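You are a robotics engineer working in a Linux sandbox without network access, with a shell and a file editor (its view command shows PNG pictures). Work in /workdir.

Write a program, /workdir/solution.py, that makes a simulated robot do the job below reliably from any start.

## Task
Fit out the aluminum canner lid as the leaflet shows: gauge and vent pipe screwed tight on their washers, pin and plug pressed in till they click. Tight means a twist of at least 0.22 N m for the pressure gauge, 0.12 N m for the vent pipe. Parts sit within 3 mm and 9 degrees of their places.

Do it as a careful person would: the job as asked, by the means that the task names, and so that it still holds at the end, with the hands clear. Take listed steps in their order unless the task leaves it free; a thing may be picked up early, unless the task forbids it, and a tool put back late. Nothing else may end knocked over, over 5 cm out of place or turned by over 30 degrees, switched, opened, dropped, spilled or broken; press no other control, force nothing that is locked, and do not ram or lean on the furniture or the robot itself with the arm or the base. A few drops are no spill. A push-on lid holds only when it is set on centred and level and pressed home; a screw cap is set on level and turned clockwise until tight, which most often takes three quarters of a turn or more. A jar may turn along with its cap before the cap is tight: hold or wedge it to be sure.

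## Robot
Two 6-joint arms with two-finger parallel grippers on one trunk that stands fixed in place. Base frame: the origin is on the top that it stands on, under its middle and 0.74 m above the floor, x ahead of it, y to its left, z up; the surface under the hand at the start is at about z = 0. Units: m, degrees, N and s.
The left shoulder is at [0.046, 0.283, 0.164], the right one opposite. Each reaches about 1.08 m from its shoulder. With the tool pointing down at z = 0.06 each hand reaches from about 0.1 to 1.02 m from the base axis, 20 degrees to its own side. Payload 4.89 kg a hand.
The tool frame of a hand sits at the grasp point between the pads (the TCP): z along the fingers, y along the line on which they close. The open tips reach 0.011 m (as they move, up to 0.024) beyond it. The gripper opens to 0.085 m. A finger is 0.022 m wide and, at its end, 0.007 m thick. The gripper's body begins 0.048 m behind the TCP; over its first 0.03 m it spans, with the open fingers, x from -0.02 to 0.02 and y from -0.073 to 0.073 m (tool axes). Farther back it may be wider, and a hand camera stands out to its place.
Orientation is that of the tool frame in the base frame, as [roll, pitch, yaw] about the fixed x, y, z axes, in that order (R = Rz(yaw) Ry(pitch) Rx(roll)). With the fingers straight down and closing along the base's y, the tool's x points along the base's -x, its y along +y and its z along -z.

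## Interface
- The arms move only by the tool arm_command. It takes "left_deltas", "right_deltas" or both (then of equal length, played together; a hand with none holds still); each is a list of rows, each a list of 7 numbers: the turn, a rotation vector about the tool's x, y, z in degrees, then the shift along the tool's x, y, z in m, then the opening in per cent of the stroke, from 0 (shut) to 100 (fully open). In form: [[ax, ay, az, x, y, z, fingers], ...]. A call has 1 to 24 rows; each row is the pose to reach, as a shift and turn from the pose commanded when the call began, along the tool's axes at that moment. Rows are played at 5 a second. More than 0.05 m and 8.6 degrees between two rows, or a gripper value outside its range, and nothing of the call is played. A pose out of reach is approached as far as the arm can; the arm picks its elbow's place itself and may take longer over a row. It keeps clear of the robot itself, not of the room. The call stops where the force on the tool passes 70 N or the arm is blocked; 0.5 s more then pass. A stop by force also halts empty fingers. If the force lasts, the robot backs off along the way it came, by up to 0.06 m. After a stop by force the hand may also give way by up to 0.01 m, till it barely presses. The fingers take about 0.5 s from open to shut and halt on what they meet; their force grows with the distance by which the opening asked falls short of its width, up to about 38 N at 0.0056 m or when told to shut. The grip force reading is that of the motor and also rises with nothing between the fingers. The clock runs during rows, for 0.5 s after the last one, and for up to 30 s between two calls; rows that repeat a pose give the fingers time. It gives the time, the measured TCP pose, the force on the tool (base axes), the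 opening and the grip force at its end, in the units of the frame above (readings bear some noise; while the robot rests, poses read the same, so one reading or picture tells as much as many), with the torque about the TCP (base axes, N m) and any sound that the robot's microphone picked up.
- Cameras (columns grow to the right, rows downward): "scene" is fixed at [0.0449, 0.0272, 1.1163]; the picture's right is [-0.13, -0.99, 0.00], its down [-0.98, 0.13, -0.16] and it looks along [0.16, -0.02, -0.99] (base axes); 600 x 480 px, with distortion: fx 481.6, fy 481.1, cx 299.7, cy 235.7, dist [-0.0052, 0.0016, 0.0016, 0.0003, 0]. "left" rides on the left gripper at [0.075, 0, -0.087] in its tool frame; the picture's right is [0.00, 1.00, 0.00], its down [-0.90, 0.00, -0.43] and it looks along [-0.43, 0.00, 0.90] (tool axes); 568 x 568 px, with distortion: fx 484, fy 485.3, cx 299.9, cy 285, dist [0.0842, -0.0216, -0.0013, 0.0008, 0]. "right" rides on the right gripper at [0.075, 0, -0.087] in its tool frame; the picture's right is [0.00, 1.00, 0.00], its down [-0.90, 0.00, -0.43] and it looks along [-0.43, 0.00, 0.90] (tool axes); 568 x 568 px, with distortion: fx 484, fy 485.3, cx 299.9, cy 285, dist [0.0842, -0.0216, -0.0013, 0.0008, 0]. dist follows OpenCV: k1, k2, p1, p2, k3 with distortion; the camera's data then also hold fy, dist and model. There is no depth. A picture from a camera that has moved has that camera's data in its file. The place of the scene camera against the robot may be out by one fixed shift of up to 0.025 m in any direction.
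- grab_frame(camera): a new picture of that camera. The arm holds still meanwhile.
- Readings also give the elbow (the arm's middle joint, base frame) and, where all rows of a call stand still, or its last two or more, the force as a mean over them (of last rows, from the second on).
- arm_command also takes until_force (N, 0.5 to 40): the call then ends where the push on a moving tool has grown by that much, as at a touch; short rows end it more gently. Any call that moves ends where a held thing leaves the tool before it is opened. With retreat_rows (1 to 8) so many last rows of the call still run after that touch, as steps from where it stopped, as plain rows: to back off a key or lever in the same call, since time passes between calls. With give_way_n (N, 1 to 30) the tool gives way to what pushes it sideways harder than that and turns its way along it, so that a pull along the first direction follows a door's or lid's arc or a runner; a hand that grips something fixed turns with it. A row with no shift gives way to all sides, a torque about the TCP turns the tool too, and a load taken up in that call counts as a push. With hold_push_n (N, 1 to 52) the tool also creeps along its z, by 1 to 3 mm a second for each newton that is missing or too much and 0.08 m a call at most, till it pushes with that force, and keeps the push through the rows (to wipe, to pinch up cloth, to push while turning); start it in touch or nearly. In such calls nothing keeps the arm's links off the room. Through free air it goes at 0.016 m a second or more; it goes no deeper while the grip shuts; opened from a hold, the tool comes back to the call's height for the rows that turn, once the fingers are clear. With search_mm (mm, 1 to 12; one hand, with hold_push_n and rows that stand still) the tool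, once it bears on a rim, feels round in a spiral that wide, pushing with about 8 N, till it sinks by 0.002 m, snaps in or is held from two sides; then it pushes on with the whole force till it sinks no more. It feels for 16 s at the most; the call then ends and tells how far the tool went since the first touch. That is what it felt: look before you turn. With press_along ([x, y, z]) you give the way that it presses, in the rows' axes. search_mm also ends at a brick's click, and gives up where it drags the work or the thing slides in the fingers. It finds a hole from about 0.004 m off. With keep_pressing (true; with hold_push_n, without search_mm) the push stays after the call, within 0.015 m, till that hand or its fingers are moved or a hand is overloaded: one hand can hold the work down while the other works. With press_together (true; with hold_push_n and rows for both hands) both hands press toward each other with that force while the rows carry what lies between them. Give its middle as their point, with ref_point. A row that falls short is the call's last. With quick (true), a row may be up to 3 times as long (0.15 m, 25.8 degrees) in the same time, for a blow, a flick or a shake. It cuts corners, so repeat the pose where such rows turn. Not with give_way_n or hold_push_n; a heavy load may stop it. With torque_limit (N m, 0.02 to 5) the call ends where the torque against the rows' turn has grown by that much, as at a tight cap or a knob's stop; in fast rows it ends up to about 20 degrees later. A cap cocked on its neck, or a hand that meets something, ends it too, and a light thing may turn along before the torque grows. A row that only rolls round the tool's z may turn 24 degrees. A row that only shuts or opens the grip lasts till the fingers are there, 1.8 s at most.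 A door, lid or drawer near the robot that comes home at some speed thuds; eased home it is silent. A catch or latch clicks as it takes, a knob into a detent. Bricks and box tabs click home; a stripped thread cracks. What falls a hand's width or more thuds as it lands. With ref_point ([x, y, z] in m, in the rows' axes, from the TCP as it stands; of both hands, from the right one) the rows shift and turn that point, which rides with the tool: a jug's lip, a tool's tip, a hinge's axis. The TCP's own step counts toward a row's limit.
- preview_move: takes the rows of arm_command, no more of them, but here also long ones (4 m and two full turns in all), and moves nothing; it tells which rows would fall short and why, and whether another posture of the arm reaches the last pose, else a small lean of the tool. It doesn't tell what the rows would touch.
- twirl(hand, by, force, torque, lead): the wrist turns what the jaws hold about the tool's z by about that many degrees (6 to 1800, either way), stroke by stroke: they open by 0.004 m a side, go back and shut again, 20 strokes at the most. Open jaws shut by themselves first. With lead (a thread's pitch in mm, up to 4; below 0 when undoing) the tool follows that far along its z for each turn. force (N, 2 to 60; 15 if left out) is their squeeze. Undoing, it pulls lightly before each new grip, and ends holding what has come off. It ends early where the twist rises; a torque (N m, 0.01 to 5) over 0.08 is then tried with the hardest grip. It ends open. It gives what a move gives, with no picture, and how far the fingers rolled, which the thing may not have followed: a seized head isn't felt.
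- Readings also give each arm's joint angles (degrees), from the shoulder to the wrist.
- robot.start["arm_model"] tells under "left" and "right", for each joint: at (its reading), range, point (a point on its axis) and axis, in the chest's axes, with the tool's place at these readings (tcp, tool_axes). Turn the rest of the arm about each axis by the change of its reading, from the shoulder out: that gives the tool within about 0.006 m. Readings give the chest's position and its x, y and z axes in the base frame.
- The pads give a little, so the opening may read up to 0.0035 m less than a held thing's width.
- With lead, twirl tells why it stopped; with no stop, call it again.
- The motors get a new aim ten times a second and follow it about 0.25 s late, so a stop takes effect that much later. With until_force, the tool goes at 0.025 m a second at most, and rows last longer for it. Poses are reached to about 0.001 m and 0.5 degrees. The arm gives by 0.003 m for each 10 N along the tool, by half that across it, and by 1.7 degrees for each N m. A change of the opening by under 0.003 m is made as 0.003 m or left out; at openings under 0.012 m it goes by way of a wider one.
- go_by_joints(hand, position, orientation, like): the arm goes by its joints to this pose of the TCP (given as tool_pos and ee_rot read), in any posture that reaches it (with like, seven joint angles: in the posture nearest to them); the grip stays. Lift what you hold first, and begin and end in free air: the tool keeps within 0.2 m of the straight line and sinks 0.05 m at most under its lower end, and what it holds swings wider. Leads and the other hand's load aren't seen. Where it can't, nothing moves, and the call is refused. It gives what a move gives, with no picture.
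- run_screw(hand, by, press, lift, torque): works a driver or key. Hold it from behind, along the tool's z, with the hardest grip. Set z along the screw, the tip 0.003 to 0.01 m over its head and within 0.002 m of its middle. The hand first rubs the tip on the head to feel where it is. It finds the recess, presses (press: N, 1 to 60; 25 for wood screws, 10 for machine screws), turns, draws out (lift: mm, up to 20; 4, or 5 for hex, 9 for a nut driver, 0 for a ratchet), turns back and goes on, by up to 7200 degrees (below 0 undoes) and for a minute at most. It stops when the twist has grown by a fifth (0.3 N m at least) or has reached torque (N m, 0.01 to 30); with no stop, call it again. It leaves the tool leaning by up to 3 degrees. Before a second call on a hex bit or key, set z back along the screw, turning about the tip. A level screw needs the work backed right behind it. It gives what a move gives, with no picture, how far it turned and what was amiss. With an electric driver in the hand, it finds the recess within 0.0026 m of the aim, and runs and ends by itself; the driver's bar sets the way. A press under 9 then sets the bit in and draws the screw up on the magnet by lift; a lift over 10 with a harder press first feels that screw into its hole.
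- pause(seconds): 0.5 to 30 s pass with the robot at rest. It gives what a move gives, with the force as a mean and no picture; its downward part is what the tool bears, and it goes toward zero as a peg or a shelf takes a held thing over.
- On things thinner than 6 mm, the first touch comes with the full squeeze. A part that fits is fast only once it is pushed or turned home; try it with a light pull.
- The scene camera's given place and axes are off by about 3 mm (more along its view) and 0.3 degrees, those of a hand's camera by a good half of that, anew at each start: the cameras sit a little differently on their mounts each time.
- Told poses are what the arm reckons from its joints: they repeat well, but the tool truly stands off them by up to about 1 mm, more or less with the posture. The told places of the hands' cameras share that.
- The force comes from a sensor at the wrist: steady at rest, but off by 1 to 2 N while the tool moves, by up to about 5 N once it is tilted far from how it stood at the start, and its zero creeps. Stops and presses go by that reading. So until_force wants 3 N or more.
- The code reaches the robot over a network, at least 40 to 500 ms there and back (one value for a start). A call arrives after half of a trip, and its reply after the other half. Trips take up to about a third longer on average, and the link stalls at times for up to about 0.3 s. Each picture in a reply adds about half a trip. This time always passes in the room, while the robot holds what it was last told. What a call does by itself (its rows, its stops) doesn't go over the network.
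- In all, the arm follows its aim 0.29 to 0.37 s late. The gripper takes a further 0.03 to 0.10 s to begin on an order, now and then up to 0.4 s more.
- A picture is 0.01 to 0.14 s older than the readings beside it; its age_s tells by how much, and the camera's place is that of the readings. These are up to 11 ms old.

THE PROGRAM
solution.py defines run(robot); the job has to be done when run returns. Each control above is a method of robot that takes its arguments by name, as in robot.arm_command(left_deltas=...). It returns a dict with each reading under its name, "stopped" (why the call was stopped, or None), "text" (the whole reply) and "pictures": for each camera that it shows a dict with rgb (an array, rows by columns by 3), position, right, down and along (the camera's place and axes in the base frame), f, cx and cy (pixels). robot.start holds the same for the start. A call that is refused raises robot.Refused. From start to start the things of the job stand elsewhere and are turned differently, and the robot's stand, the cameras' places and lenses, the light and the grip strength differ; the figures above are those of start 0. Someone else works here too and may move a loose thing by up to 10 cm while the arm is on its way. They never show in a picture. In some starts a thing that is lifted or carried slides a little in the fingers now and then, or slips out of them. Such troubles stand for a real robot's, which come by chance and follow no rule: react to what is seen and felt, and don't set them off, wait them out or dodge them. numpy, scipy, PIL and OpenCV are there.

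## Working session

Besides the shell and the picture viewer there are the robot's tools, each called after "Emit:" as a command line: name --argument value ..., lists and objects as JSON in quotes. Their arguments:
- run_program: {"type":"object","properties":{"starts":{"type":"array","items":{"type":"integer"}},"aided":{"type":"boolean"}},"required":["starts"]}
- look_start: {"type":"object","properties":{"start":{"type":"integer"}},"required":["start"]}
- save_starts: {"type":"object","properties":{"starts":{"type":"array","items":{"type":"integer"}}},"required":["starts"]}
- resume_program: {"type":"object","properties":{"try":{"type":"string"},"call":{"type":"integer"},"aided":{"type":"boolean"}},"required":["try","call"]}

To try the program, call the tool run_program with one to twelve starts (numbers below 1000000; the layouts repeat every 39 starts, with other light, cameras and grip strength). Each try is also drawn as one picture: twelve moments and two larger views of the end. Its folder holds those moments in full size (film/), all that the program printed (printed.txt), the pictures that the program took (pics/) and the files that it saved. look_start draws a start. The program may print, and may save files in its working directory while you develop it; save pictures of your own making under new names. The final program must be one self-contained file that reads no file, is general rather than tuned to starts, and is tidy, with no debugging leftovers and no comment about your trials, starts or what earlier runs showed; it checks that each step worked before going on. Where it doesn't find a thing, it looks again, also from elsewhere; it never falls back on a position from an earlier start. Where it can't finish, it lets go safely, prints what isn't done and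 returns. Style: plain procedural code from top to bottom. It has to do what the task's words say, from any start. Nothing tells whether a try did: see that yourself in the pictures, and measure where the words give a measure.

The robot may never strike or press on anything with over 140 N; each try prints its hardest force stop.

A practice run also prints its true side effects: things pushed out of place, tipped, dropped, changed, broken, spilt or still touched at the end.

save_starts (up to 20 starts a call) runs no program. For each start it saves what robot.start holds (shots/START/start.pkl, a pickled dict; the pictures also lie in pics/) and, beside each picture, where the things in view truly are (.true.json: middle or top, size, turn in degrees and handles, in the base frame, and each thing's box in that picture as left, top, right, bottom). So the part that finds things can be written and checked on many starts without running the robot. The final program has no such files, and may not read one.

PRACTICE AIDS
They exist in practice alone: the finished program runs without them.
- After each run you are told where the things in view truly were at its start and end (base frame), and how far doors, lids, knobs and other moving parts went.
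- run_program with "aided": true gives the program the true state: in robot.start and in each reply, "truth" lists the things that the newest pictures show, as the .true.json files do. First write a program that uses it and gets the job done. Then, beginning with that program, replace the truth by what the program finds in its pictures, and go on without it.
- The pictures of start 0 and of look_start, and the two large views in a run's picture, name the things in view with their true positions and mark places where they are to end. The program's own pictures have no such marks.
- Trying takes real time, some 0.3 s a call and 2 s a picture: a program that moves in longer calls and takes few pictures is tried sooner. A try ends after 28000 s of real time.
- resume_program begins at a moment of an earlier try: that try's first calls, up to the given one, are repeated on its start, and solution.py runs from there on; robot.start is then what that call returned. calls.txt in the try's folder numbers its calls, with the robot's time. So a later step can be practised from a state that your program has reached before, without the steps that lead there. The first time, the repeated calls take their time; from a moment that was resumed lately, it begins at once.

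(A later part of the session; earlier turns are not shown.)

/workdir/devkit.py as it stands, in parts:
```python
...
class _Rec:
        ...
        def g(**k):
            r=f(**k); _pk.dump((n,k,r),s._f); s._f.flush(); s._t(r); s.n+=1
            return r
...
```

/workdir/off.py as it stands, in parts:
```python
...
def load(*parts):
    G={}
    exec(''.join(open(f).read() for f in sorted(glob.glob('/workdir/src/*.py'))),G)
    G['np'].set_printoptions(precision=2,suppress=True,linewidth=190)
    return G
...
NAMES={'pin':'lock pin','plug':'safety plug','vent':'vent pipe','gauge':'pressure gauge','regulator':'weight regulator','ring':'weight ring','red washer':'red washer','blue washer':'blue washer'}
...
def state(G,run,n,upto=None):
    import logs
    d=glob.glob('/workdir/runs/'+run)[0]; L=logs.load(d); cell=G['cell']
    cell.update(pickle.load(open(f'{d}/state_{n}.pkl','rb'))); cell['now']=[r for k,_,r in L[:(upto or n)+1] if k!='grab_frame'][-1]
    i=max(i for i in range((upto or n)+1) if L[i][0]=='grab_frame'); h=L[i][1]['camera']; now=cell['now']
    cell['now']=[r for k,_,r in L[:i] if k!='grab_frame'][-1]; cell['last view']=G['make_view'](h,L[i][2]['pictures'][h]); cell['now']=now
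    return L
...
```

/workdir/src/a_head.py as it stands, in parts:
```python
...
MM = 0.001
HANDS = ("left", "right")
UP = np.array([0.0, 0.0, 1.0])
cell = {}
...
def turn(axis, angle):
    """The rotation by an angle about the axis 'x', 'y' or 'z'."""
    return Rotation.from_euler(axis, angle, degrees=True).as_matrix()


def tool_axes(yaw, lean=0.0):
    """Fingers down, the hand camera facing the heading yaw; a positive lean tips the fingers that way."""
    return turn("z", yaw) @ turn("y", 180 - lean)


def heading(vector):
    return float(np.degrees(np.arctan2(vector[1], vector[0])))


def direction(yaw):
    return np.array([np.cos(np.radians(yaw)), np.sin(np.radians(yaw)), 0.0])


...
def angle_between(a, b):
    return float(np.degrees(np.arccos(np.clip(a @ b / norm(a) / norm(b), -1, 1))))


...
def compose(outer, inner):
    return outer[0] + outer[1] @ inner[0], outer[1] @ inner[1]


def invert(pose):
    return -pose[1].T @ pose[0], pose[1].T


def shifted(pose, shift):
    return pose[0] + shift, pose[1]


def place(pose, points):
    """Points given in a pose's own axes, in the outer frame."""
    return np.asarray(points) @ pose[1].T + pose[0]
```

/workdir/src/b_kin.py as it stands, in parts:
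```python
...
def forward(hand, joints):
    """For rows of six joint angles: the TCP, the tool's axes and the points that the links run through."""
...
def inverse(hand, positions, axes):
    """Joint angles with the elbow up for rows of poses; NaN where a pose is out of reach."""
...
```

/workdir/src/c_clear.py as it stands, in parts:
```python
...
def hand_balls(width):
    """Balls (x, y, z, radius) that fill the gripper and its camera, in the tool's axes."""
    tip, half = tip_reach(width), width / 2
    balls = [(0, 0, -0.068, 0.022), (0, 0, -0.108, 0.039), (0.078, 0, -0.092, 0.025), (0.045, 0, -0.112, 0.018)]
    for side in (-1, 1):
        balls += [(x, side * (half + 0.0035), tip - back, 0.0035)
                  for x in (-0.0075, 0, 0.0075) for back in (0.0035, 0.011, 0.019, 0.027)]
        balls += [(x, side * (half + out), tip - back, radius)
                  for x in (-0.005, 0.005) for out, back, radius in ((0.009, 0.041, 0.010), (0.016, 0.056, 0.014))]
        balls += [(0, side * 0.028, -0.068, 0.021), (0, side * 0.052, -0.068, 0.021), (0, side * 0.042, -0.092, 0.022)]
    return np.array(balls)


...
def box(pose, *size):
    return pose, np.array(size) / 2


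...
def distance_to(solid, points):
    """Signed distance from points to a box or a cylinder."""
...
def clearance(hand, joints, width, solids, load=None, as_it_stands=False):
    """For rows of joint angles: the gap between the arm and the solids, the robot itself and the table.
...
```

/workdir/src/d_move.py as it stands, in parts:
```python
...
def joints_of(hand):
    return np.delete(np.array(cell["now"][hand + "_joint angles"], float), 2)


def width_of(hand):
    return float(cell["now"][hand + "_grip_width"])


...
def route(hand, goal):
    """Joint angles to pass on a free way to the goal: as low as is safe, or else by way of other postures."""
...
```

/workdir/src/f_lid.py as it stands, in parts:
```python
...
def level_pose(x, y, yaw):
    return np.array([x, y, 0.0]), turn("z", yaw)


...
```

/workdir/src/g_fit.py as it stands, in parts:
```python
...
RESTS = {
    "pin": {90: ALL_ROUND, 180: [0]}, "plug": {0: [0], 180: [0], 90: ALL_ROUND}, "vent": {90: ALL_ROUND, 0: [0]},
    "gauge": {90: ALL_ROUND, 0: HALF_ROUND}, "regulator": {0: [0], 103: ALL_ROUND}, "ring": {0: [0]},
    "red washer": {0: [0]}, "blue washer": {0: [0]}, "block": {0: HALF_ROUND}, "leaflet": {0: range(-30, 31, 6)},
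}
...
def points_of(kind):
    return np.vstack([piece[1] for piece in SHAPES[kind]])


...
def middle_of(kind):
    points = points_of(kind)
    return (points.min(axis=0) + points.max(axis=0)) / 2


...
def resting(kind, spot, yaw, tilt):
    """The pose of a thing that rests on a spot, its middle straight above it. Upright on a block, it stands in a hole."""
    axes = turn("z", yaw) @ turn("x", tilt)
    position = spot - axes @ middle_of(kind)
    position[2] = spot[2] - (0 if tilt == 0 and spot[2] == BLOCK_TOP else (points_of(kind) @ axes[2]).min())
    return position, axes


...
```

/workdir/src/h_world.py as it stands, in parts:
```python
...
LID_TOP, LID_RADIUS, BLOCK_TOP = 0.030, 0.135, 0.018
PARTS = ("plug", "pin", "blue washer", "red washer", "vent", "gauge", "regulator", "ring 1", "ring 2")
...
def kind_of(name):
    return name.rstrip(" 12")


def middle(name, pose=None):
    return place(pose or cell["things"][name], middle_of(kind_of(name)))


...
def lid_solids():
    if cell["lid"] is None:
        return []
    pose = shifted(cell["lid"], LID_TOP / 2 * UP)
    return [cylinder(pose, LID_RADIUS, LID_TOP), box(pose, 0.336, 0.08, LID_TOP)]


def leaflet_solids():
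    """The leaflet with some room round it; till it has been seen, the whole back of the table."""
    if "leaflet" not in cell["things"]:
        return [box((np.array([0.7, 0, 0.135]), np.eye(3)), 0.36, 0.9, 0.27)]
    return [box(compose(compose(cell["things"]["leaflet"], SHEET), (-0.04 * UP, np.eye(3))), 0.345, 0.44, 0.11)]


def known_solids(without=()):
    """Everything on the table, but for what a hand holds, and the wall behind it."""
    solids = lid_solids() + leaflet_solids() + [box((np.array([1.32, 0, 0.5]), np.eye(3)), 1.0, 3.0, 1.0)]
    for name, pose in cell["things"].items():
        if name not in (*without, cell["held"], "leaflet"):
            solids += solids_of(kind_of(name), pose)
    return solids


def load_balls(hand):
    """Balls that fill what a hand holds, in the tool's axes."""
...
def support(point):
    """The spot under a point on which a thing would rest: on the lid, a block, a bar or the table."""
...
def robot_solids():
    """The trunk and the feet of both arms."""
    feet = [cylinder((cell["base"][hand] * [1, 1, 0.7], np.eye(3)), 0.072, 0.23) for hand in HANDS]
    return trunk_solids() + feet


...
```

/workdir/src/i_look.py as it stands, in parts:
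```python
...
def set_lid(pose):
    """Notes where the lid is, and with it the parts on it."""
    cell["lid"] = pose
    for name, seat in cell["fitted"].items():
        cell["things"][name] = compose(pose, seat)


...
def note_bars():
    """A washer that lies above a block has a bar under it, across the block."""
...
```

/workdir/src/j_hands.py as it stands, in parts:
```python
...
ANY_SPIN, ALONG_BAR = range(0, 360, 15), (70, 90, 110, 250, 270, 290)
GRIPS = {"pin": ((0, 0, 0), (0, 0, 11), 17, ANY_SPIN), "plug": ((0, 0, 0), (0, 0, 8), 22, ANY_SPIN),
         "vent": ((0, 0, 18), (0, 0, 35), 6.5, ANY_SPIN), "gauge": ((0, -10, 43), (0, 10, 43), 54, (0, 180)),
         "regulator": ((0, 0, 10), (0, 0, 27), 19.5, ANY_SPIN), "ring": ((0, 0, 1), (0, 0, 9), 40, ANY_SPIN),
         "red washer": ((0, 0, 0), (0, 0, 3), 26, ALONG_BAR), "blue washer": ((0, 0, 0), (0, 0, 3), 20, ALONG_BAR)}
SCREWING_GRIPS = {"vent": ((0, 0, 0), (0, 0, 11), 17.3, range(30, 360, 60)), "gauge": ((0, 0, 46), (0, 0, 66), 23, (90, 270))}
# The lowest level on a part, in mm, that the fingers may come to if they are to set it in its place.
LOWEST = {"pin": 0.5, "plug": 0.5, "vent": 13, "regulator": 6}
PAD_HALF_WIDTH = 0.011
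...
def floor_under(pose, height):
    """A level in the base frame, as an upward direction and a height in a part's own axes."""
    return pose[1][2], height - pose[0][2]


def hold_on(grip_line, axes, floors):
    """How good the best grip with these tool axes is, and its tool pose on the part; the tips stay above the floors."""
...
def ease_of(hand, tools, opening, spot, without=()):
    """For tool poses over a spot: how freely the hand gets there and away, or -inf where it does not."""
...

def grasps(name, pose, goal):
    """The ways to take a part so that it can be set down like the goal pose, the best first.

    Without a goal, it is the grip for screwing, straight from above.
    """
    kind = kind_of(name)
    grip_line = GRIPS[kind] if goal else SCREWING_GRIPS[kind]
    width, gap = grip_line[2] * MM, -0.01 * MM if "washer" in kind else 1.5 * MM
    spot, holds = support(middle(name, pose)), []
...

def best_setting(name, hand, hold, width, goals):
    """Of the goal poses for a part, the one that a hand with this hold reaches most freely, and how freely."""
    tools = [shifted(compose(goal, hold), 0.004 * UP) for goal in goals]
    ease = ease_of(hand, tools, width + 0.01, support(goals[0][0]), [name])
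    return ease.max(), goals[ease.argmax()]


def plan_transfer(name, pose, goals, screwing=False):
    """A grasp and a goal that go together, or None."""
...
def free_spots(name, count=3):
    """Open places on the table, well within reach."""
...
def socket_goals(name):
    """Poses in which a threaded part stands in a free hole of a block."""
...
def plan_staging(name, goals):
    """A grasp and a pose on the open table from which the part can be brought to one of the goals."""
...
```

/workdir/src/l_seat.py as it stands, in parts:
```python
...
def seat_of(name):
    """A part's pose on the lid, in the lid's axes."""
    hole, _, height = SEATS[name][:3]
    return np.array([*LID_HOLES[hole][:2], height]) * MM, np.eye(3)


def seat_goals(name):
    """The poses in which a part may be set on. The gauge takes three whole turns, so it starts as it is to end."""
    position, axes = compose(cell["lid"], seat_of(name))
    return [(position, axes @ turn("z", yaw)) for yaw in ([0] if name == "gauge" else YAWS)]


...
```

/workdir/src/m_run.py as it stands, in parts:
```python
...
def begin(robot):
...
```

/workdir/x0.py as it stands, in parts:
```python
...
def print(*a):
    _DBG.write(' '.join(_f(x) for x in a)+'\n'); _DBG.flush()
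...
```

```bash
cd /workdir && python3 - <<'E'
import re
p='src/c_clear.py'; s=open(p).read()
s=s.replace("balls = [(0, 0, -0.068, 0.022), (0, 0, -0.108, 0.039), (0.078, 0, -0.092, 0.025), (0.045, 0, -0.112, 0.018)]",
"balls = [(0, 0, -0.068, 0.022), (0, 0, -0.108, 0.039), (-0.03, 0, -0.105, 0.035), (0.078, 0, -0.092, 0.025),\n             (0.045, 0, -0.112, 0.018)]")
open(p,'w').write(s)
p='src/h_world.py'; s=open(p).read()
s=s.replace('''    solids = lid_solids() + leaflet_solids() + [box((np.array([1.32, 0, 0.5]), np.eye(3)), 1.0, 3.0, 1.0)]
''','''    solids = lid_solids() + leaflet_solids() + wall_solids()
''').replace('''def known_solids(without=()):
    """Everything on the table, but for what a hand holds, and the wall behind it."""''','''def wall_solids():
    """The wall, which may begin right behind the leaflet, and bounds to both sides, where others work."""
    back = max(0.7, cell["things"]["leaflet"][0][0] + 0.1) if "leaflet" in cell["things"] else 0.7
    return [box((np.array(centre), np.eye(3)), 2, 2, 2) for centre in ([back + 1, 0, 0], [0, 2.12, 0], [0, -2.12, 0])]


def known_solids(without=()):
    """Everything on and round the table, but for what a hand holds."""''')
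open(p,'w').write(s)
E
cat > pe.py <<'E'
import off,numpy as np,sys,pickle,time
G=off.load(); globals().update({k:v for k,v in G.items() if not k.startswith('__')})
DB=pickle.load(open('db.pkl','rb')); INV={v:k for k,v in off.NAMES.items()}
def setup(s):
    st=pickle.load(open(f'shots/{s}/start.pkl','rb'))
    class R: start=st
    begin(R); nr=0; T=cell['things']
    for t in DB[s]:
        c=np.array(t['centre']); n=t['name']
        if n=='aluminum lid': cell['lid']=level_pose(c[0],c[1],t['yaw'])
        elif n=='leaflet': T['leaflet']=level_pose(c[0],c[1],t['yaw']+90)
        elif n=='fitting block':
            T['block 1']=level_pose(c[0],c[1],t['yaw']); cell['holes']=[('block 1',np.array([x,0,BLOCK_TOP]),0.0115) for x in HX]
        elif n=='washer block': T['block 2']=level_pose(c[0],c[1],t['yaw']+90)
    for t in DB[s]:
        c=np.array(t['centre']); k=INV.get(t['name'])
        if k:
            n=k
            if k=='ring': nr+=1; n=f'ring {nr}'
            tilt=min(RESTS[k],key=lambda a:abs(a-t['tilt'])); z=t['foot_top_z'][0] if 'washer' in k else 0
            T[n]=resting(k,np.r_[c[:2],z],t['yaw']-90*(k=='pin'),tilt)
    note_bars(); cell['last view']={'rgb':np.ones((568,568,3),np.float32),'matrix':np.array([[484,0,290.],[0,484,285],[0,0,1]])}
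HX=(-0.05,0.0)
def lean(t): return round(angle_between(t[1][:,2],-UP))
def plan(name):
    pose=cell['things'][name]; threaded=name in SCREWING_GRIPS
    if threaded and pose[1][2,2]>0.98:
        p=plan_transfer(name,pose,seat_goals(name),screwing=True)
        if p: return 'up'
    goals=socket_goals(name) if threaded else seat_goals(name)
    d=plan_transfer(name,pose,goals); g,goal=d or plan_staging(name,goals)
    return f"{'' if d else 'STAGE:'}{g['hand'][0]}{lean(compose(pose,g['hold']))}/{lean(compose(goal,g['later']))}"+('e' if abs(g['later'][1][2,1])>0.9 else '')
def seat(name): cell['fitted'][name]=seat_of(name); set_lid(cell['lid'])
if __name__=='__main__':
  for s in map(int,sys.argv[1:]):
    setup(s); out=[]; t=time.time()
    for name in PARTS:
        if name in cell['things'] and (name not in SCREWING_GRIPS or cell['holes']):
            try: out.append(name[0]+name[-1]+' '+plan(name))
            except Setback as e: out.append('FAIL '+name)
        seat(name)
    print(s,' | '.join(out),round(time.time()-t),flush=True)
E
python3 - <<'E'
import pickle,glob
c=pickle.load(open(glob.glob('/workdir/runs/031_start11/state_235.pkl')[0],'rb')); print(c['holes']); print({k:(v[0].round(3),v[1][:2,0].round(2)) for k,v in c['things'].items() if k[:2] in('bl','ba','le')})
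E
```

```text
[('block 1', array([-0.00895148,  0.00034945,  0.018     ]), np.float64(0.011006892486963734)), ('block 1', array([0.051006  , 0.00035327, 0.018     ]), np.float64(0.010860859374528683)), ('block 1', array([-0.05881407,  0.00027862,  0.018     ]), np.float64(0.009060615645018845)), ('block 2', array([-5.76176961e-02,  7.85146649e-05,  1.80000000e-02]), np.float64(0.012827498488107245))]
{'leaflet': (array([ 0.701, -0.1  , -0.   ]), array([ 1., -0.])), 'block 1': (array([0.339, 0.2  , 0.   ]), array([1., 0.])), 'block 2': (array([ 0.352, -0.286,  0.   ]), array([0.99, 0.14])), 'blue washer': (array([ 0.355, -0.049,  0.03 ]), array([ 0.19, -0.98])), 'bar 1': (array([ 0.35 , -0.286,  0.018]), array([0.99, 0.14])), 'bar 2': (array([ 0.401, -0.279,  0.018]), array([0.99, 0.14]))}
```

```bash
cd /workdir && sed -i "s/T\['block 1'\]=level_pose(c\[0\],c\[1\],t\['yaw'\])/T['block 1']=level_pose(c[0],c[1],t['yaw']+90)/; s/HX=(-0.05,0.0)/HX=(-0.009,0.051)/" pe.py && (python3 pe.py $(seq 0 19) > /tmp/a.txt & python3 pe.py $(seq 20 38) > /tmp/b.txt; wait); cat /tmp/a.txt /tmp/b.txt | sed 's/ | br [^|]*| rr [^|]*//; s/ | r1 .0.0 | r2 .0.0//'
```

```text
0 pg r10/10 | pn STAGE:l0/0| vt STAGE:l0/0 | ge STAGE:l40/40 | rr l0/0 7
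1 pg r0/0 | pn r20/70| vt l20/70 | ge r40/50 | rr l0/0 7
2 pg l0/0 | FAIL pin| vt l20/70 | ge r30/60 | rr l0/0 8
3 pg l0/0 | pn l20/70| vt l40/50 | ge l60/33 | rr r0/0 6
4 pg l0/0 | pn r20/70| vt r20/70 | ge l30/60 | rr l30/30 | r1 r20/20 | r2 l10/10 5
5 FAIL plug | pn r20/70| vt STAGE:l0/0 | ge r40/50 | rr l30/30 34
6 pg r10/10 | pn r20/70| vt l20/70 | ge l30/60 | rr l0/0 | r1 l0/0 | r2 r10/10 6
7 pg l0/0 | pn r20/70| vt l20/70 | ge l40/50 | rr l0/0 7
8 pg l0/0 | FAIL pin| vt l20/70 | ge l40/50 | rr l0/0 8
9 pg l0/0 | pn STAGE:r0/0| vt STAGE:l0/0 | ge l20/76 | rr l10/10 | r1 r10/10 | r2 r0/0 6
10 pg r0/0 | pn r20/70| vt STAGE:l10/10 | ge l10/80 | rr r0/0 8
11 pg l0/0 | pn l10/80| vt r20/70 | ge r30/60 | rr l0/0 7
12 pg l0/0 | pn l20/70| vt STAGE:l40/40 | ge l10/80 | rr l0/0 7
13 pg l0/0 | pn STAGE:l30/30| FAIL vent | ge r20/70 | rr l10/10 10
14 pg l20/20 | pn r20/70| vt STAGE:l50/50 | ge up | rr l0/0 7
15 pg r0/0 | pn l20/70| ge r40/50 | rr r0/0 | r1 r20/20 | r2 l0/0 6
16 pg r10/10 | pn STAGE:l0/0| vt STAGE:r40/40 | ge r40/50 | rr l0/0 | r1 r0/0 | r2 r10/10 6
17 pg l0/0 | pn r20/70| vt STAGE:l20/20 | ge r40/50 | rr r0/0 | r1 l0/0 | r2 r20/20 7
18 pg l0/0 | pn r20/70| vt l60/30 | ge STAGE:l50/50 | rr l0/0 9
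19 pg l0/0 | pn r20/70| vt l20/70 | ge l10/80 | rr l0/0 8
20 pg l30/30 | pn r20/70| rr r10/10 5
21 pg l0/0 | pn r20/70| vt l20/70 | ge r30/60 | rr r0/0 | r1 l10/10 | r2 l0/0 7
22 FAIL plug | pn STAGE:r0/0| vt l20/70 | rr l40/40 21
23 pg l0/0 | pn l20/70| FAIL vent | ge r40/50 | rr l20/20 | r1 r0/0 | r2 r20/20 6
24 pg l0/0| vt l20/70 | ge r40/50 | rr l0/0 6
25 pg l0/0 | pn r20/70| vt l20/70 | ge r30/61 | rr r0/0 | r1 r0/0 | r2 l10/10 7
26 pg l0/0 | pn r20/70| vt l20/70 | ge l10/80 | rr r0/0 7
27 pg l0/0 | pn r20/70| vt l20/70 | ge l40/50 5
28 pg l0/0 | pn STAGE:r0/0| vt r20/70 | ge l40/52 | rr r0/0 7
29 pg r0/0 | pn l20/70| vt r30/60 | ge l10/80 | rr l20/20 | r1 l0/0 | r2 l10/10 6
30 pg l0/0 | pn r20/70| vt l40/50 | ge r30/60 | rr l0/0 6
31 pg l0/0 | pn r20/70| rr r0/0 5
32 FAIL plug | pn r20/70| vt l20/70 | ge up | rr r0/0 23
33 pg r0/0 | pn r20/70| rr r20/20 6
34 pg l0/0 | pn l20/70| vt r20/70 | ge r50/40 | rr l0/0 7
35 pg r10/10 | pn r20/70| vt STAGE:r30/30 | ge l30/60 | rr r0/0 8
36 pg l0/0 | pn r20/70| vt r20/70 | ge l10/80 | rr l0/0 8
37 FAIL plug | pn r20/70| rr l30/30 | r1 l0/0 | r2 r30/30 15
38 pg l0/0 | pn STAGE:r30/30| vt STAGE:r40/40 | ge l40/50 | rr l0/0 8
```

```bash
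cd /workdir && cat > t25.py <<'E'
from pe import *
setup(5); pose=cell['things']['plug']; goal=resting('plug',np.array([0.4,-0.4,0]),0,90)
for name,pose,goal,fl in (('plug',pose,goal,None),('plug',goal,compose(cell['lid'],seat_of('plug')),None),('pin',cell['things']['pin'],compose(cell['lid'],seat_of('pin')),None),('pin',resting('pin',np.zeros(3),0,180),resting('pin',np.zeros(3),0,90),None)):
    floors=[(UP,LOWEST[name]*MM)]+([floor_under(goal,1.5*MM)] if goal[0][2]<0.029 else [])
    s=''
    for pitch in range(-175,181,5):
        c=tool_axes(90,pitch)
        if (goal[1]@c)[2,2]>-0.15 or (pose[1]@c)[2,2]>-0.15: continue
        w,h=hold_on(GRIPS[name],c,floors+[floor_under(pose,1.5*MM)]); t=compose(goal,h)
        s+=f' {lean(compose(pose,h))}/{lean(t)}:{w:.2f}(z{t[0][2]*1e3:.0f})'
    print(name,s)
E
python3 t25.py
```

```text
plug  10/80:0.90(z17) 15/75:0.72(z19) 20/70:0.61(z20) 25/65:-1.00(z14) 30/60:-1.00(z16) 35/55:-1.00(z19) 40/50:-1.00(z21) 45/45:-1.00(z24) 50/40:-1.00(z26) 55/35:-1.00(z28) 60/30:-1.00(z30) 65/25:-1.00(z32) 70/20:-1.00(z34) 75/15:-1.00(z36) 80/10:-1.00(z37)
plug  10/80:0.78(z46) 15/75:0.79(z47) 20/70:0.77(z49) 25/65:0.63(z51) 30/60:0.37(z52) 35/55:0.22(z54) 40/50:0.15(z55) 45/45:0.09(z55) 50/40:0.11(z56) 55/35:0.12(z57) 60/30:0.16(z57) 65/25:0.22(z57) 70/20:0.32(z57) 75/15:0.47(z57) 80/10:0.61(z56)
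pin  10/80:0.94(z46) 15/75:0.86(z48) 20/70:0.56(z50) 25/65:0.36(z51) 30/60:0.19(z53) 35/55:0.14(z54) 40/50:0.12(z55) 45/45:0.12(z56) 50/40:0.15(z57) 55/35:0.19(z57) 60/30:0.29(z58) 65/25:0.36(z58) 70/20:0.48(z58) 75/15:0.61(z57) 80/10:0.74(z57)
pin  10/80:0.74(z17) 15/75:0.61(z19) 20/70:0.48(z20) 25/65:0.36(z22) 30/60:-1.00(z14) 35/55:-1.00(z17) 40/50:-1.00(z19) 45/45:-1.00(z21) 50/40:-1.00(z24) 55/35:-1.00(z26) 60/30:-1.00(z28) 65/25:-1.00(z30) 70/20:-1.00(z32) 75/15:-1.00(z33) 80/10:-1.00(z35)
```

```bash
cd /workdir && python3 - <<'E'
p='src/j_hands.py'; s=open(p).read()
a=s.index("def grasps("); b=s.index("def best_setting")
s=s[:a]+'''def grip_styles(kind, goal):
    """Grip lines, each with the tool's axes on the part, the floors for the finger tips and a handicap.

    Without a goal, it is the grip for screwing. A part that only changes its place on the table may be taken end to end.
    """
    if not goal:
        return [(SCREWING_GRIPS[kind], tool_axes(90), [(UP, 1.5 * MM)], 0)]
    floors = [(UP, LOWEST[kind] * MM)] if kind in LOWEST else []
    styles = [(GRIPS[kind], turn("y", skew) @ tool_axes(90, pitch), floors, abs(skew) / 40)
              for pitch in range(-170, 181, 10) for skew in (range(-60, 61, 15) if kind == "gauge" else [0])]
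    if kind in ("pin", "plug", "vent") and abs(goal[1][2, 2]) < 0.1:
        ends = middle_of(kind) / MM, middle_of(kind) / MM, np.ptp(points_of(kind)[:, 2]) / MM, ANY_SPIN
        styles += [(ends, turn("z", spin) @ turn("x", 90), [], 1) for spin in ANY_SPIN]
    return [style for style in styles if (goal[1] @ style[1])[2, 2] < -0.15]


def grasps(name, pose, goal):
    """The ways to take a part so that it can be set down like the goal pose, the best first."""
    kind, spot, holds = kind_of(name), support(middle(name, pose)), []
    gap = -0.01 * MM if "washer" in kind else 1.5 * MM
    ground = [floor_under(goal, support(middle(name, goal))[2] + gap)] if goal else []
    for grip_line, canonical, floors, handicap in grip_styles(kind, goal):
        for spin in grip_line[3]:
            about = np.zeros(3), turn("z", spin)
            turned = compose(pose, about)
            axes = turned[1] @ canonical
            if abs(axes[2, 1]) < (0.2 if kind == "gauge" else 0.135) and axes[2, 2] < -0.15:
                worth, hold = hold_on(grip_line, canonical, floors + ground + [floor_under(turned, spot[2] + gap)])
                if worth > 0.3:
                    leans = np.array([angle_between(axes[:, 2], -UP), angle_between((goal or pose)[1] @ canonical[:, 2], -UP)])
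                    holds.append({"worth": 1.5 * worth - np.sum(leans / 50 + (leans / 150) ** 2) - handicap, "width": grip_line[2] * MM,
                                  "hold": compose(about, hold), "later": hold if goal else compose(about, hold)})
    found = []
    cell["things"][name], known = pose, cell["things"].get(name)
    for hand, room, width in itertools.product(HANDS, (0.006, 0.003), {hold["width"] for hold in holds}):
        opening, alike = max(width + 2 * room, 0.013), [hold for hold in holds if hold["width"] == width]
        ease = ease_of(hand, [compose(pose, hold["hold"]) for hold in alike], opening, spot)
        found += [{**hold, "worth": hold["worth"] + free + 20 * room, "hand": hand, "opening": opening}
                  for hold, free in zip(alike, ease) if free > -np.inf]
    cell["things"][name] = known
    return sorted(found, key=lambda grasp: -grasp["worth"])


'''+s[b:]
s=s.replace('''# The lowest level on a part, in mm, that the fingers may come to if they are to set it in its place.
LOWEST = {"pin": 0.5, "plug": 0.5, "vent": 13, "regulator": 6}''','''# The lowest level on a part, in mm, that the fingers may come to, since it is wider below.
LOWEST = {"vent": 13, "regulator": 6}''')
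open(p,'w').write(s)
E
(python3 pe.py 2 5 8 13 0 1 > /tmp/a.txt & python3 pe.py 22 23 32 37 3 9 > /tmp/b.txt; wait); cat /tmp/a.txt /tmp/b.txt | sed 's/ | r1 .0.0 | r2 .0.0//'
```

```text
2 pg l0/0 | pn STAGE:r45/15e | br l0/0 | rr l0/0 | vt l20/70 | ge r30/60 | rr l0/0 7
5 pg STAGE:r30/60 | pn r20/70 | br r0/0 | rr l0/0 | vt STAGE:l0/0 | ge r40/50 | rr l30/30 17
8 pg l0/0 | pn STAGE:r45/0e | br l0/0 | rr l0/0 | vt l20/70 | ge l40/50 | rr l0/0 8
13 pg l0/0 | pn STAGE:l30/30 | br l0/0 | rr l0/0 | vt STAGE:l30/0e | ge r20/70 | rr l10/10 9
0 pg r10/10 | pn STAGE:l0/0 | br l0/0 | rr l0/0 | vt STAGE:l0/0 | ge STAGE:l40/40 | rr l0/0 9
1 pg r0/0 | pn r20/70 | br l0/0 | rr l0/0 | vt l20/70 | ge r40/50 | rr l0/0 7
22 pg STAGE:r30/60 | pn STAGE:r0/0 | br l0/0 | rr l0/0 | vt l20/70 | rr l40/40 11
23 pg l0/0 | pn l20/70 | br l0/0 | rr l0/0 | FAIL vent | ge r40/50 | rr l20/20 | r1 r0/0 | r2 r20/20 11
32 pg STAGE:l30/60 | pn r20/70 | br r0/0 | rr r0/0 | vt l20/70 | ge up | rr r0/0 12
37 pg STAGE:r30/60 | pn r20/70 | br l0/0 | rr l0/0 | rr l30/30 | r1 l0/0 | r2 r30/30 9
3 pg l0/0 | pn l20/70 | br l0/0 | rr l0/0 | vt l40/50 | ge l60/33 | rr r0/0 7
9 pg l0/0 | pn STAGE:r0/0 | br l0/0 | rr l0/0 | vt STAGE:l0/0 | ge l20/76 | rr l10/10 | r1 r10/10 | r2 r0/0 7
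```

```bash
cd /workdir && cat > t25.py <<'E'
from pe import *
setup(23); print({k:(middle(k)*1e3).round().tolist() for k in cell['things']},cell['lid'][0], heading(cell['things']['vent'][1][:,2]))
pose=cell['things']['vent']
for tilt in (90,-90):
  for yaw in (0,90):
    g=grasps('vent',pose,resting('vent',np.array([0.4,0.3,0]),yaw,tilt)); print(len(g),[(x['hand'],round(x['worth'],1),lean(compose(pose,x['hold']))) for x in g[:5]])
print(free_spots('vent'))
ims=[cv2.imread(f'shots/23/pics/000_{c}.png') for c in ('scene',)]
cv2.imwrite('v/a.png',ims[0])
E
python3 t25.py
```

```text
{'leaflet': [603.0, -123.0, 50.0], 'block 1': [290.0, 250.0, 9.0], 'block 2': [323.0, -251.0, 9.0], 'red washer': [373.0, -238.0, 28.0], 'blue washer': [323.0, -251.0, 28.0], 'ring 1': [43.0, 224.0, 5.0], 'gauge': [389.0, 167.0, 12.0], 'vent': [250.0, 302.0, 9.0], 'pin': [324.0, 400.0, 8.0], 'plug': [110.0, -271.0, 10.0], 'ring 2': [178.0, 367.0, 5.0], 'regulator': [28.0, -293.0, 24.0], 'bar 1': [323.0, -251.0, 22.0], 'bar 2': [373.0, -238.0, 22.0]} [ 0.29 -0.04  0.  ] -44.00000000000001
0 []
0 []
0 []
0 []
[array([0.43, 0.48, 0.  ]), array([0.48, 0.35, 0.  ]), array([0.53, 0.23, 0.  ])]
```

View /workdir/v/a.png

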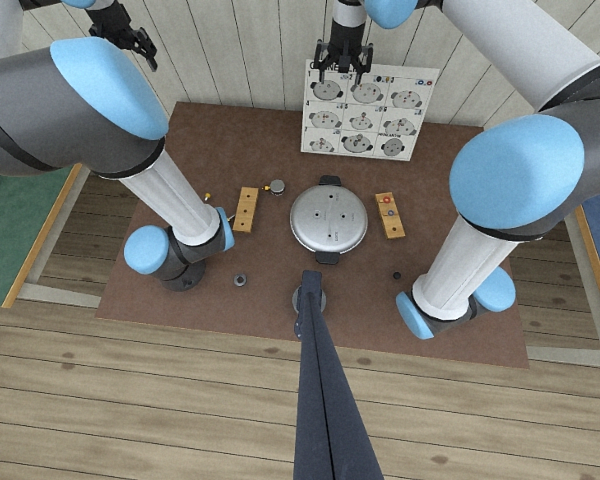

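```bash
cd /workdir && python3 - <<'E'
p='src/j_hands.py'; s=open(p).read()
s=s.replace('''    Without a goal, it is the grip for screwing. A part that only changes its place on the table may be taken end to end.
''','''    Without a goal, it is the grip for screwing. A part that is only laid elsewhere may also be taken end to end.
''').replace('''        styles += [(ends, turn("z", spin) @ turn("x", 90), [], 1) for spin in ANY_SPIN]
''','''        styles += [(ends, turn("z", spin) @ turn("x", 90), [], 1) for spin in ANY_SPIN]
        styles += [(HEXAGON, tool_axes(90, pitch), [], 0.5) for pitch in range(-170, 181, 10) if kind == "vent"]
''').replace('''# The lowest level on a part''','''HEXAGON = (0, 0, 0), (0, 0, 11), 19, ANY_SPIN
# The lowest level on a part''')
open(p,'w').write(s)
E
cat > t26.py <<'E'
from pe import *
rng=np.random.default_rng(int(sys.argv[1])); n=0; t0=time.time()
while time.time()-t0<400:
    s=rng.integers(39); setup(s); name=rng.choice(['plug','pin','vent','gauge','regulator','ring 1','red washer'])
    if name not in cell['things'] or not cell['holes']: continue
    for o in PARTS[:PARTS.index(name)]: seat(o)
    k=kind_of(name); c=middle(name)+direction(rng.uniform(0,360))*rng.uniform(0.04,0.1); c[2]=0
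    pose=resting(k,c,rng.uniform(0,360),rng.choice([t for t in RESTS[k] if not(k=='vent' and t==0)]))
    P=place(pose,points_of(k)); gap=min(distance_to(so,P).min() for so in known_solids([name])+robot_solids())
    if gap<0.004 or c[0]<-0.05 or abs(c[1])>0.58: continue
    cell['things'][name]=pose; n+=1
    try: plan(name)
    except Setback: print('FAIL',s,name,(c*1e3).round(),round(angle_between(pose[1][:,2],UP)),round(heading(pose[1][:,2])),'gap',round(gap*1e3),flush=True)
print(n)
E
python3 pe.py 23; (python3 t26.py 1 > /tmp/a.txt & python3 t26.py 2 > /tmp/b.txt; wait); cat /tmp/a.txt /tmp/b.txt
```

```text
23 pg l0/0 | pn l20/70 | br l0/0 | rr l0/0 | vt STAGE:r10/10 | ge r40/50 | rr l20/20 | r1 r0/0 | r2 r20/20 8
FAIL 27 pin [339. 325.   0.] 180 -147 gap 45
FAIL 25 pin [349. 310.   0.] 180 177 gap 89
FAIL 35 pin [399. 327.   0.] 180 140 gap 7
FAIL 15 pin [173. 142.   0.] 180 -175 gap 79
FAIL 22 pin [187. 379.   0.] 180 -115 gap 53
FAIL 3 pin [196. 306.   0.] 180 99 gap 19
FAIL 14 red washer [ 452. -363.    0.] 0 0 gap 7
FAIL 11 regulator [ 265. -468.    0.] 103 -98 gap 112
FAIL 36 pin [217. 167.   0.] 180 -129 gap 29
149
FAIL 28 pin [213. 121.   0.] 180 66 gap 56
FAIL 21 pin [234. 174.   0.] 180 -86 gap 40
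FAIL 9 pin [389. 384.   0.] 180 -75 gap 184
FAIL 23 pin [310. 441.   0.] 180 -178 gap 123
FAIL 18 gauge [188. 328.   0.] 0 0 gap 58
FAIL 27 pin [364. 378.   0.] 180 44 gap 101
FAIL 24 regulator [ 158. -358.    0.] 103 160 gap 26
FAIL 15 pin [222. 329.   0.] 180 149 gap 18
FAIL 15 pin [256. 165.   0.] 180 53 gap 12
FAIL 10 pin [196. 233.   0.] 180 18 gap 110
116
```

```bash
cd /workdir && cat > t25.py <<'E'
from pe import *
setup(5)
for name,pose,goal in (('pin',resting('pin',np.zeros(3),0,180),resting('pin',np.array([0.4,-0.4,0]),0,90)),('plug',resting('plug',np.zeros(3),0,180),resting('plug',np.array([0.4,-0.4,0]),0,90)),('regulator',resting('regulator',np.zeros(3),0,103),resting('regulator',np.array([0.4,-0.4,0]),0,0)),('regulator',resting('regulator',np.zeros(3),0,103),resting('regulator',np.array([0.4,-0.4,0]),0,103))):
  for drop in (0,0.003):
    floors=[floor_under(goal,1.5*MM-drop)]+[(UP,0.006)]*(name=='regulator')
    s=''
    for pitch in range(-180,181,5):
        c=tool_axes(90,pitch)
        if (goal[1]@c)[2,2]>-0.15 or (pose[1]@c)[2,2]>-0.15: continue
        w,h=hold_on(GRIPS[name],c,floors+[floor_under(pose,1.5*MM)]); t=compose(goal,h)
        if w>0.1: s+=f' {lean(compose(pose,h))}/{lean(t)}:{w:.2f}(z{t[0][2]*1e3:.0f})'
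    print(name,drop,s)
setup(11)
for o in PARTS[:6]: seat(o)
pose=cell['things']['regulator']=resting('regulator',np.array([.265,-.468,0]),-8,103); print(heading(pose[1][:,2]))
for goal in (resting('regulator',np.array([0.4,-0.4,0]),0,103),):
    print([(x['hand'],round(x['worth'],1),lean(compose(pose,x['hold']))) for x in grasps('regulator',pose,goal)][:8])
print(free_spots('regulator'))
E
python3 t25.py
```

```text
pin 0  10/80:0.74(z17) 15/75:0.61(z19) 20/70:0.48(z20) 25/65:0.36(z22) 30/60:0.29(z23) 35/55:0.19(z25) 40/50:0.15(z26) 45/45:0.12(z27) 50/40:0.12(z27) 55/35:0.14(z28) 60/30:0.19(z28) 65/25:0.36(z28) 70/20:0.56(z28) 75/15:0.86(z28) 80/10:0.94(z28)
pin 0.003  10/80:0.79(z14) 15/75:0.70(z16) 20/70:0.59(z17) 25/65:0.51(z19) 30/60:0.44(z20) 35/55:0.40(z22) 40/50:0.38(z23) 45/45:0.39(z24) 50/40:0.44(z24) 55/35:0.51(z25) 60/30:0.63(z25) 65/25:0.86(z25) 70/20:0.92(z26) 75/15:0.92(z27) 80/10:0.94(z28)
plug 0  10/80:0.90(z17) 15/75:0.72(z19) 20/70:0.61(z20) 25/65:0.46(z22) 30/60:0.37(z23) 35/55:0.29(z25) 40/50:0.28(z25) 45/45:0.26(z27) 50/40:0.31(z27) 55/35:0.38(z28) 60/30:0.59(z28) 65/25:0.83(z28) 70/20:1.03(z28) 75/15:1.06(z28) 80/10:1.05(z29)
plug 0.003  10/80:0.97(z14) 15/75:0.87(z15) 20/70:0.73(z18) 25/65:0.65(z19) 30/60:0.61(z20) 35/55:0.57(z22) 40/50:0.61(z23) 45/45:0.65(z23) 50/40:0.76(z24) 55/35:0.96(z25) 60/30:1.03(z25) 65/25:1.02(z26) 70/20:1.03(z28) 75/15:1.06(z28) 80/10:1.05(z29)
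regulator 0  23/80:1.20(z22) 28/75:1.21(z23) 33/70:1.23(z25) 38/65:1.25(z26) 43/60:1.25(z28) 48/55:1.22(z29) 53/50:1.17(z30) 58/45:1.15(z31) 63/40:1.16(z32) 68/35:1.15(z32) 73/30:1.16(z33) 78/25:1.20(z33)
regulator 0.003  23/80:1.20(z22) 28/75:1.21(z23) 33/70:1.23(z25) 38/65:1.25(z26) 43/60:1.25(z28) 48/55:1.22(z29) 53/50:1.17(z30) 58/45:1.15(z31) 63/40:1.16(z32) 68/35:1.15(z32) 73/30:1.16(z33) 78/25:1.20(z33)
regulator 0  77/77:1.29(z18) 72/72:1.29(z20) 67/67:1.29(z21) 62/62:1.29(z23) 57/57:1.29(z24) 52/52:1.29(z25) 47/47:1.28(z26) 42/42:1.27(z27) 37/37:1.28(z27) 32/32:1.29(z28) 27/27:1.30(z28) 22/22:1.30(z29) 17/17:1.27(z31) 12/12:1.25(z32) 7/7:1.23(z33) 2/2:1.21(z34) 3/3:1.20(z34) 8/8:1.20(z35) 13/13:1.19(z35) 18/18:1.20(z34) 23/23:1.20(z33) 28/28:1.21(z32) 33/33:1.23(z31) 38/38:1.25(z29) 43/43:1.25(z27) 48/48:1.22(z26) 53/53:1.17(z25) 58/58:1.15(z24) 63/63:1.16(z22) 68/68:1.15(z21) 73/73:1.16(z19) 78/78:1.20(z17) 77/77:1.29(z18)
regulator 0.003  77/77:1.29(z18) 72/72:1.29(z20) 67/67:1.29(z21) 62/62:1.29(z23) 57/57:1.29(z24) 52/52:1.29(z25) 47/47:1.28(z26) 42/42:1.27(z27) 37/37:1.28(z27) 32/32:1.29(z28) 27/27:1.30(z28) 22/22:1.30(z29) 17/17:1.27(z31) 12/12:1.25(z32) 7/7:1.23(z33) 2/2:1.21(z34) 3/3:1.20(z34) 8/8:1.20(z35) 13/13:1.19(z35) 18/18:1.20(z34) 23/23:1.20(z33) 28/28:1.21(z32) 33/33:1.23(z31) 38/38:1.25(z29) 43/43:1.25(z27) 48/48:1.22(z26) 53/53:1.17(z25) 58/58:1.15(z24) 63/63:1.16(z22) 68/68:1.15(z21) 73/73:1.16(z19) 78/78:1.20(z17) 77/77:1.29(z18)
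-98.00000000000001
[]
[array([ 0.43, -0.47,  0.  ]), array([ 0.3 , -0.47,  0.  ]), array([ 0.55, -0.47,  0.  ])]
```

```bash
cd /workdir && cat > t25.py <<'E'
from pe import *
setup(11)
for o in PARTS[:6]: seat(o)
for spot in ((.265,-.468),(.45,-.468)):
  pose=cell['things']['regulator']=resting('regulator',np.array([*spot,0]),-8,103)
  for pitch in range(40,130,20):
    for spin in (0,):
      c=tool_axes(90,pitch); 
      if (pose[1]@c)[2,2]>-0.15: c=tool_axes(90,-pitch)
      w,h=hold_on(GRIPS['regulator'],c,[(UP,0.006),floor_under(pose,1.5*MM)]); t=compose(pose,h)
      for hand in HANDS:
        q=inverse(hand,*t); print(spot,pitch,hand,t[1][:,2],q.round(),[round(clearance(hand,q,0.032,S)[0]*1e3,1) for S in ([],known_solids(['regulator']),known_solids())],ease_of(hand,[t],0.032,np.array([*spot,0])))
E
python3 t25.py
```

```text
(0.265, -0.468) 40 left [ 0.12  0.88 -0.45] [[ 74.  nan  nan  nan 111. 169.]] [np.float64(-1000.0), np.float64(-1000.0), np.float64(-1000.0)] [-inf]
(0.265, -0.468) 40 right [ 0.12  0.88 -0.45] [[ -82.   12.  144.   94.   76. -173.]] [np.float64(-30.4), np.float64(-30.4), np.float64(-30.4)] [-inf]
(0.265, -0.468) 60 left [ 0.09  0.68 -0.73] [[ 73.  nan  nan  nan 107. 161.]] [np.float64(-1000.0), np.float64(-1000.0), np.float64(-1000.0)] [-inf]
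(0.265, -0.468) 60 right [ 0.09  0.68 -0.73] [[ -79.   -8.  151.  102.   77. -166.]] [np.float64(6.7), np.float64(6.7), np.float64(4.1)] [-inf]
(0.265, -0.468) 80 left [ 0.05  0.39 -0.92] [[ 71.  nan  nan  nan 100. 155.]] [np.float64(-1000.0), np.float64(-1000.0), np.float64(-1000.0)] [-inf]
(0.265, -0.468) 80 right [ 0.05  0.39 -0.92] [[ -71.  -28.  157.  109.   80. -155.]] [np.float64(-11.8), np.float64(-11.8), np.float64(-11.8)] [-inf]
(0.265, -0.468) 100 left [ 0.01  0.05 -1.  ] [[ 69.  nan  nan  nan  91. 151.]] [np.float64(-1000.0), np.float64(-1000.0), np.float64(-1000.0)] [-inf]
(0.265, -0.468) 100 right [ 0.01  0.05 -1.  ] [[ -55.  -38.  162.  122.   88. -137.]] [np.float64(-1000.0), np.float64(-1000.0), np.float64(-1000.0)] [-inf]
(0.265, -0.468) 120 left [-0.04 -0.29 -0.96] [[ 66.  59.  52. 126.  81. 149.]] [np.float64(28.6), np.float64(28.6), np.float64(-0.9)] [-inf]
(0.265, -0.468) 120 right [-0.04 -0.29 -0.96] [[ -30.  -26.  165.  146.  106. -112.]] [np.float64(-1000.0), np.float64(-1000.0), np.float64(-1000.0)] [-inf]
(0.45, -0.468) 40 left [ 0.12  0.88 -0.45] [[ 66.  nan  nan  nan 119. 164.]] [np.float64(-1000.0), np.float64(-1000.0), np.float64(-1000.0)] [-inf]
(0.45, -0.468) 40 right [ 0.12  0.88 -0.45] [[ -54.   24.  125.   95.   52. -157.]] [np.float64(-30.4), np.float64(-30.4), np.float64(-30.4)] [-inf]
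(0.45, -0.468) 60 left [ 0.09  0.68 -0.73] [[ 64.  nan  nan  nan 112. 154.]] [np.float64(-1000.0), np.float64(-1000.0), np.float64(-1000.0)] [-inf]
(0.45, -0.468) 60 right [ 0.09  0.68 -0.73] [[ -49.   13.  132.  114.   59. -140.]] [np.float64(16.2), np.float64(16.2), np.float64(4.1)] [0.33]
(0.45, -0.468) 80 left [ 0.05  0.39 -0.92] [[ 62.  nan  nan  nan 103. 146.]] [np.float64(-1000.0), np.float64(-1000.0), np.float64(-1000.0)] [-inf]
(0.45, -0.468) 80 right [ 0.05  0.39 -0.92] [[ -40.    6.  136.  129.   71. -125.]] [np.float64(62.1), np.float64(62.1), np.float64(3.5)] [0.3]
(0.45, -0.468) 100 left [ 0.01  0.05 -1.  ] [[ 59.  nan  nan  nan  92. 141.]] [np.float64(-1000.0), np.float64(-1000.0), np.float64(-1000.0)] [-inf]
(0.45, -0.468) 100 right [ 0.01  0.05 -1.  ] [[ -28.    4.  138.  141.   87. -110.]] [np.float64(80.3), np.float64(80.3), np.float64(2.6)] [0.16]
(0.45, -0.468) 120 left [-0.04 -0.29 -0.96] [[ 55.  73.  24. 110.  79. 138.]] [np.float64(73.8), np.float64(73.8), np.float64(-0.9)] [-inf]
(0.45, -0.468) 120 right [-0.04 -0.29 -0.96] [[-15.   8. 138. 148. 107. -97.]] [np.float64(73.8), np.float64(73.8), np.float64(-0.9)] [-inf]
```

```bash
cd /workdir && cat > t25.py <<'E'
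from pe import *
L=off.state(G,'031_start9',157,173)
for i in range(170,181): 
    n,k,r=L[i]
    if n=='arm_command': print(i,np.array(r['left_tool_pos'])*1e3,r['left_ee_rot'],r['left_joint angles'],r['right_joint angles'][0],r['stopped'])
    else: print(i,n)
print(cell['lid'][0],{k:(middle(k)*1e3).round().tolist() for k in cell['things']})
E
python3 t25.py; tail -5 runs/031_start9/dbg.txt
```

```text
170 [268.5 360.9  21.3] [-179.7, -69.8, -113.9] [-50.0, 18.8, 0.0, 141.2, 90.9, 74.7, 5.7] -154.6 None
171 [268.6 361.   21.5] [-179.2, -69.9, -114.4] [-50.1, 18.8, 0.0, 141.2, 90.9, 74.7, 5.5] -154.6 None
172 [268.4 359.9  79.4] [-179.0, -70.3, -114.6] [-50.1, 8.1, 0.0, 139.2, 77.8, 74.6, 5.3] -154.6 None
173 [268.4 359.9  79.2] [-179.0, -70.3, -114.6] [-50.1, 8.1, 0.0, 139.3, 77.9, 74.6, 5.3] -154.6 None
174 [447.  466.8  49.1] [-178.9, -70.1, -144.7] [-30.6, 38.6, 0.0, 95.0, 63.6, 84.5, 1.6] -154.6 None
175 [447.  466.5  34.6] [179.9, -70.0, -143.6] [-30.6, 40.0, 0.0, 95.3, 65.3, 84.6, 2.0] -154.6 None
176 [447.3 465.7  23. ] [179.8, -70.0, -143.5] [-30.5, 41.1, 0.0, 95.5, 66.7, 84.5, 2.1] -154.6 stopped in row 9 (left hand): the force on the tool changed by as much as was asked; the commanded pose now lies on the row's line, as far along as the tool got
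177 [447.5 465.6  22.8] [179.9, -70.1, -144.1] [-30.3, 41.3, 0.0, 95.2, 66.5, 84.8, 1.9] -154.6 None
178 [446.8 465.6  22.8] [179.8, -70.0, -144.0] [-30.3, 41.1, 0.0, 95.4, 66.6, 84.8, 2.0] -154.6 None
179 [446.9 465.6  22.8] [179.8, -70.0, -144.0] [-30.3, 41.1, 0.0, 95.4, 66.6, 84.8, 2.0] -154.6 None
180 [493.1 499.   43.4] [179.8, -70.0, -144.0] [-30.8, 44.7, 0.0, 84.1, 58.9, 85.3, 1.8] -154.6 None
[ 0.23 -0.09  0.  ] {'leaflet': [541.0, 55.0, 50.0], 'plug': [308.0, -98.0, 31.0], 'block 1': [291.0, 150.0, 9.0], 'block 2': [284.0, -346.0, 9.0], 'ring 1': [166.0, 314.0, 5.0], 'pin': [257.0, 334.0, 8.0], 'ring 2': [224.0, 240.0, 5.0], 'regulator': [309.0, -91.0, 54.0], 'gauge': [311.0, 85.0, 12.0], 'vent': [81.0, 106.0, 9.0], 'red washer': [336.0, -351.0, 28.0], 'blue washer': [284.0, -346.0, 28.0], 'bar 1': [284.0, -346.0, 22.0], 'bar 2': [336.0, -352.0, 22.0]}
  peek [0.0 0.0 30.0]
Setback with the pin: no free way for the left arm.
===== end # 173 t 425 wall 768 cpu 33
     touch 5.8 push [0.2 -0.4 3.3] moved 0.2
Not done: pin, blue washer, red washer, vent, gauge, regulator, ring 1, ring 2.
```

```bash
cd /workdir && cat > t25.py <<'E'
from pe import *
import time
L=off.state(G,'031_start9',173,173)
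hand='left'; hold=invert(cell['in hand'])
ease,goal=best_setting('pin',hand,hold,width_of(hand),seat_goals('pin')); print(ease)
tool=shifted(compose(goal,hold),0.032*UP); q=inverse(hand,*tool)[0]; print(tool[0],q,joints_of(hand))
S=known_solids(); ld=load_balls(hand)
print(clearance(hand,[joints_of(hand),q],0.017,S,ld,True),clearance(hand,[joints_of(hand),q],0.017,[],ld,True))
for e,qq in ((0,joints_of(hand)),(1,q)):
    p,a,_=forward(hand,qq)
    for h in (0.09,0.12,0.16,0.21,0.28,0.36):
        j=inverse(hand,np.r_[p[0,:2],h],a[0]); print(e,h,j.round(),clearance(hand,j,0.017,S,ld,True)*1e3)
t=time.time()
try: print(np.array(route(hand,q)).round())
except Setback as e: print(e)
print(time.time()-t)
E
python3 t25.py
```

```text
1.1113859896254181
[ 0.16 -0.09  0.09] [ 62.05   8.97 130.97 159.48  85.67 -12.  ] [-50.1   8.1 139.3  77.9  74.6   5.3]
[0.   0.02] [0.   0.04]
0 0.09 [[-50.   6. 139.  75.  75.   5.]] [-3.12]
0 0.12 [[-50.   2. 137.  69.  75.   5.]] [-20.92]
0 0.16 [[-50.  -4. 134.  61.  75.   5.]] [-32.23]
0 0.21 [[-50.  -9. 129.  51.  75.   5.]] [-23.21]
0 0.28 [[-50. -14. 122.  39.  75.   5.]] [0.66]
0 0.36 [[-50. -16. 112.  26.  75.   5.]] [20.44]
1 0.09 [[ 62.   9. 131. 159.  86. -12.]] [19.66]
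1 0.12 [[ 62.   5. 129. 154.  86. -12.]] [49.66]
1 0.16 [[ 62.   1. 126. 146.  86. -12.]] [83.08]
1 0.21 [[ 62.  -4. 122. 138.  86. -12.]] [92.52]
1 0.28 [[ 62.  -8. 114. 126.  86. -12.]] [105.94]
1 0.36 [[ 62. -10. 104. 114.  86. -12.]] [108.]
[[-50.   8. 139.  78.  75.   5.]
 [-21.   1. 100.  64.  88. -10.]
 [ 53. -53.  82.  76. 113.  -4.]
 [ 62.   9. 131. 159.  86. -12.]
 [ 62.   9. 131. 159.  86. -12.]]
0.3752288818359375
```

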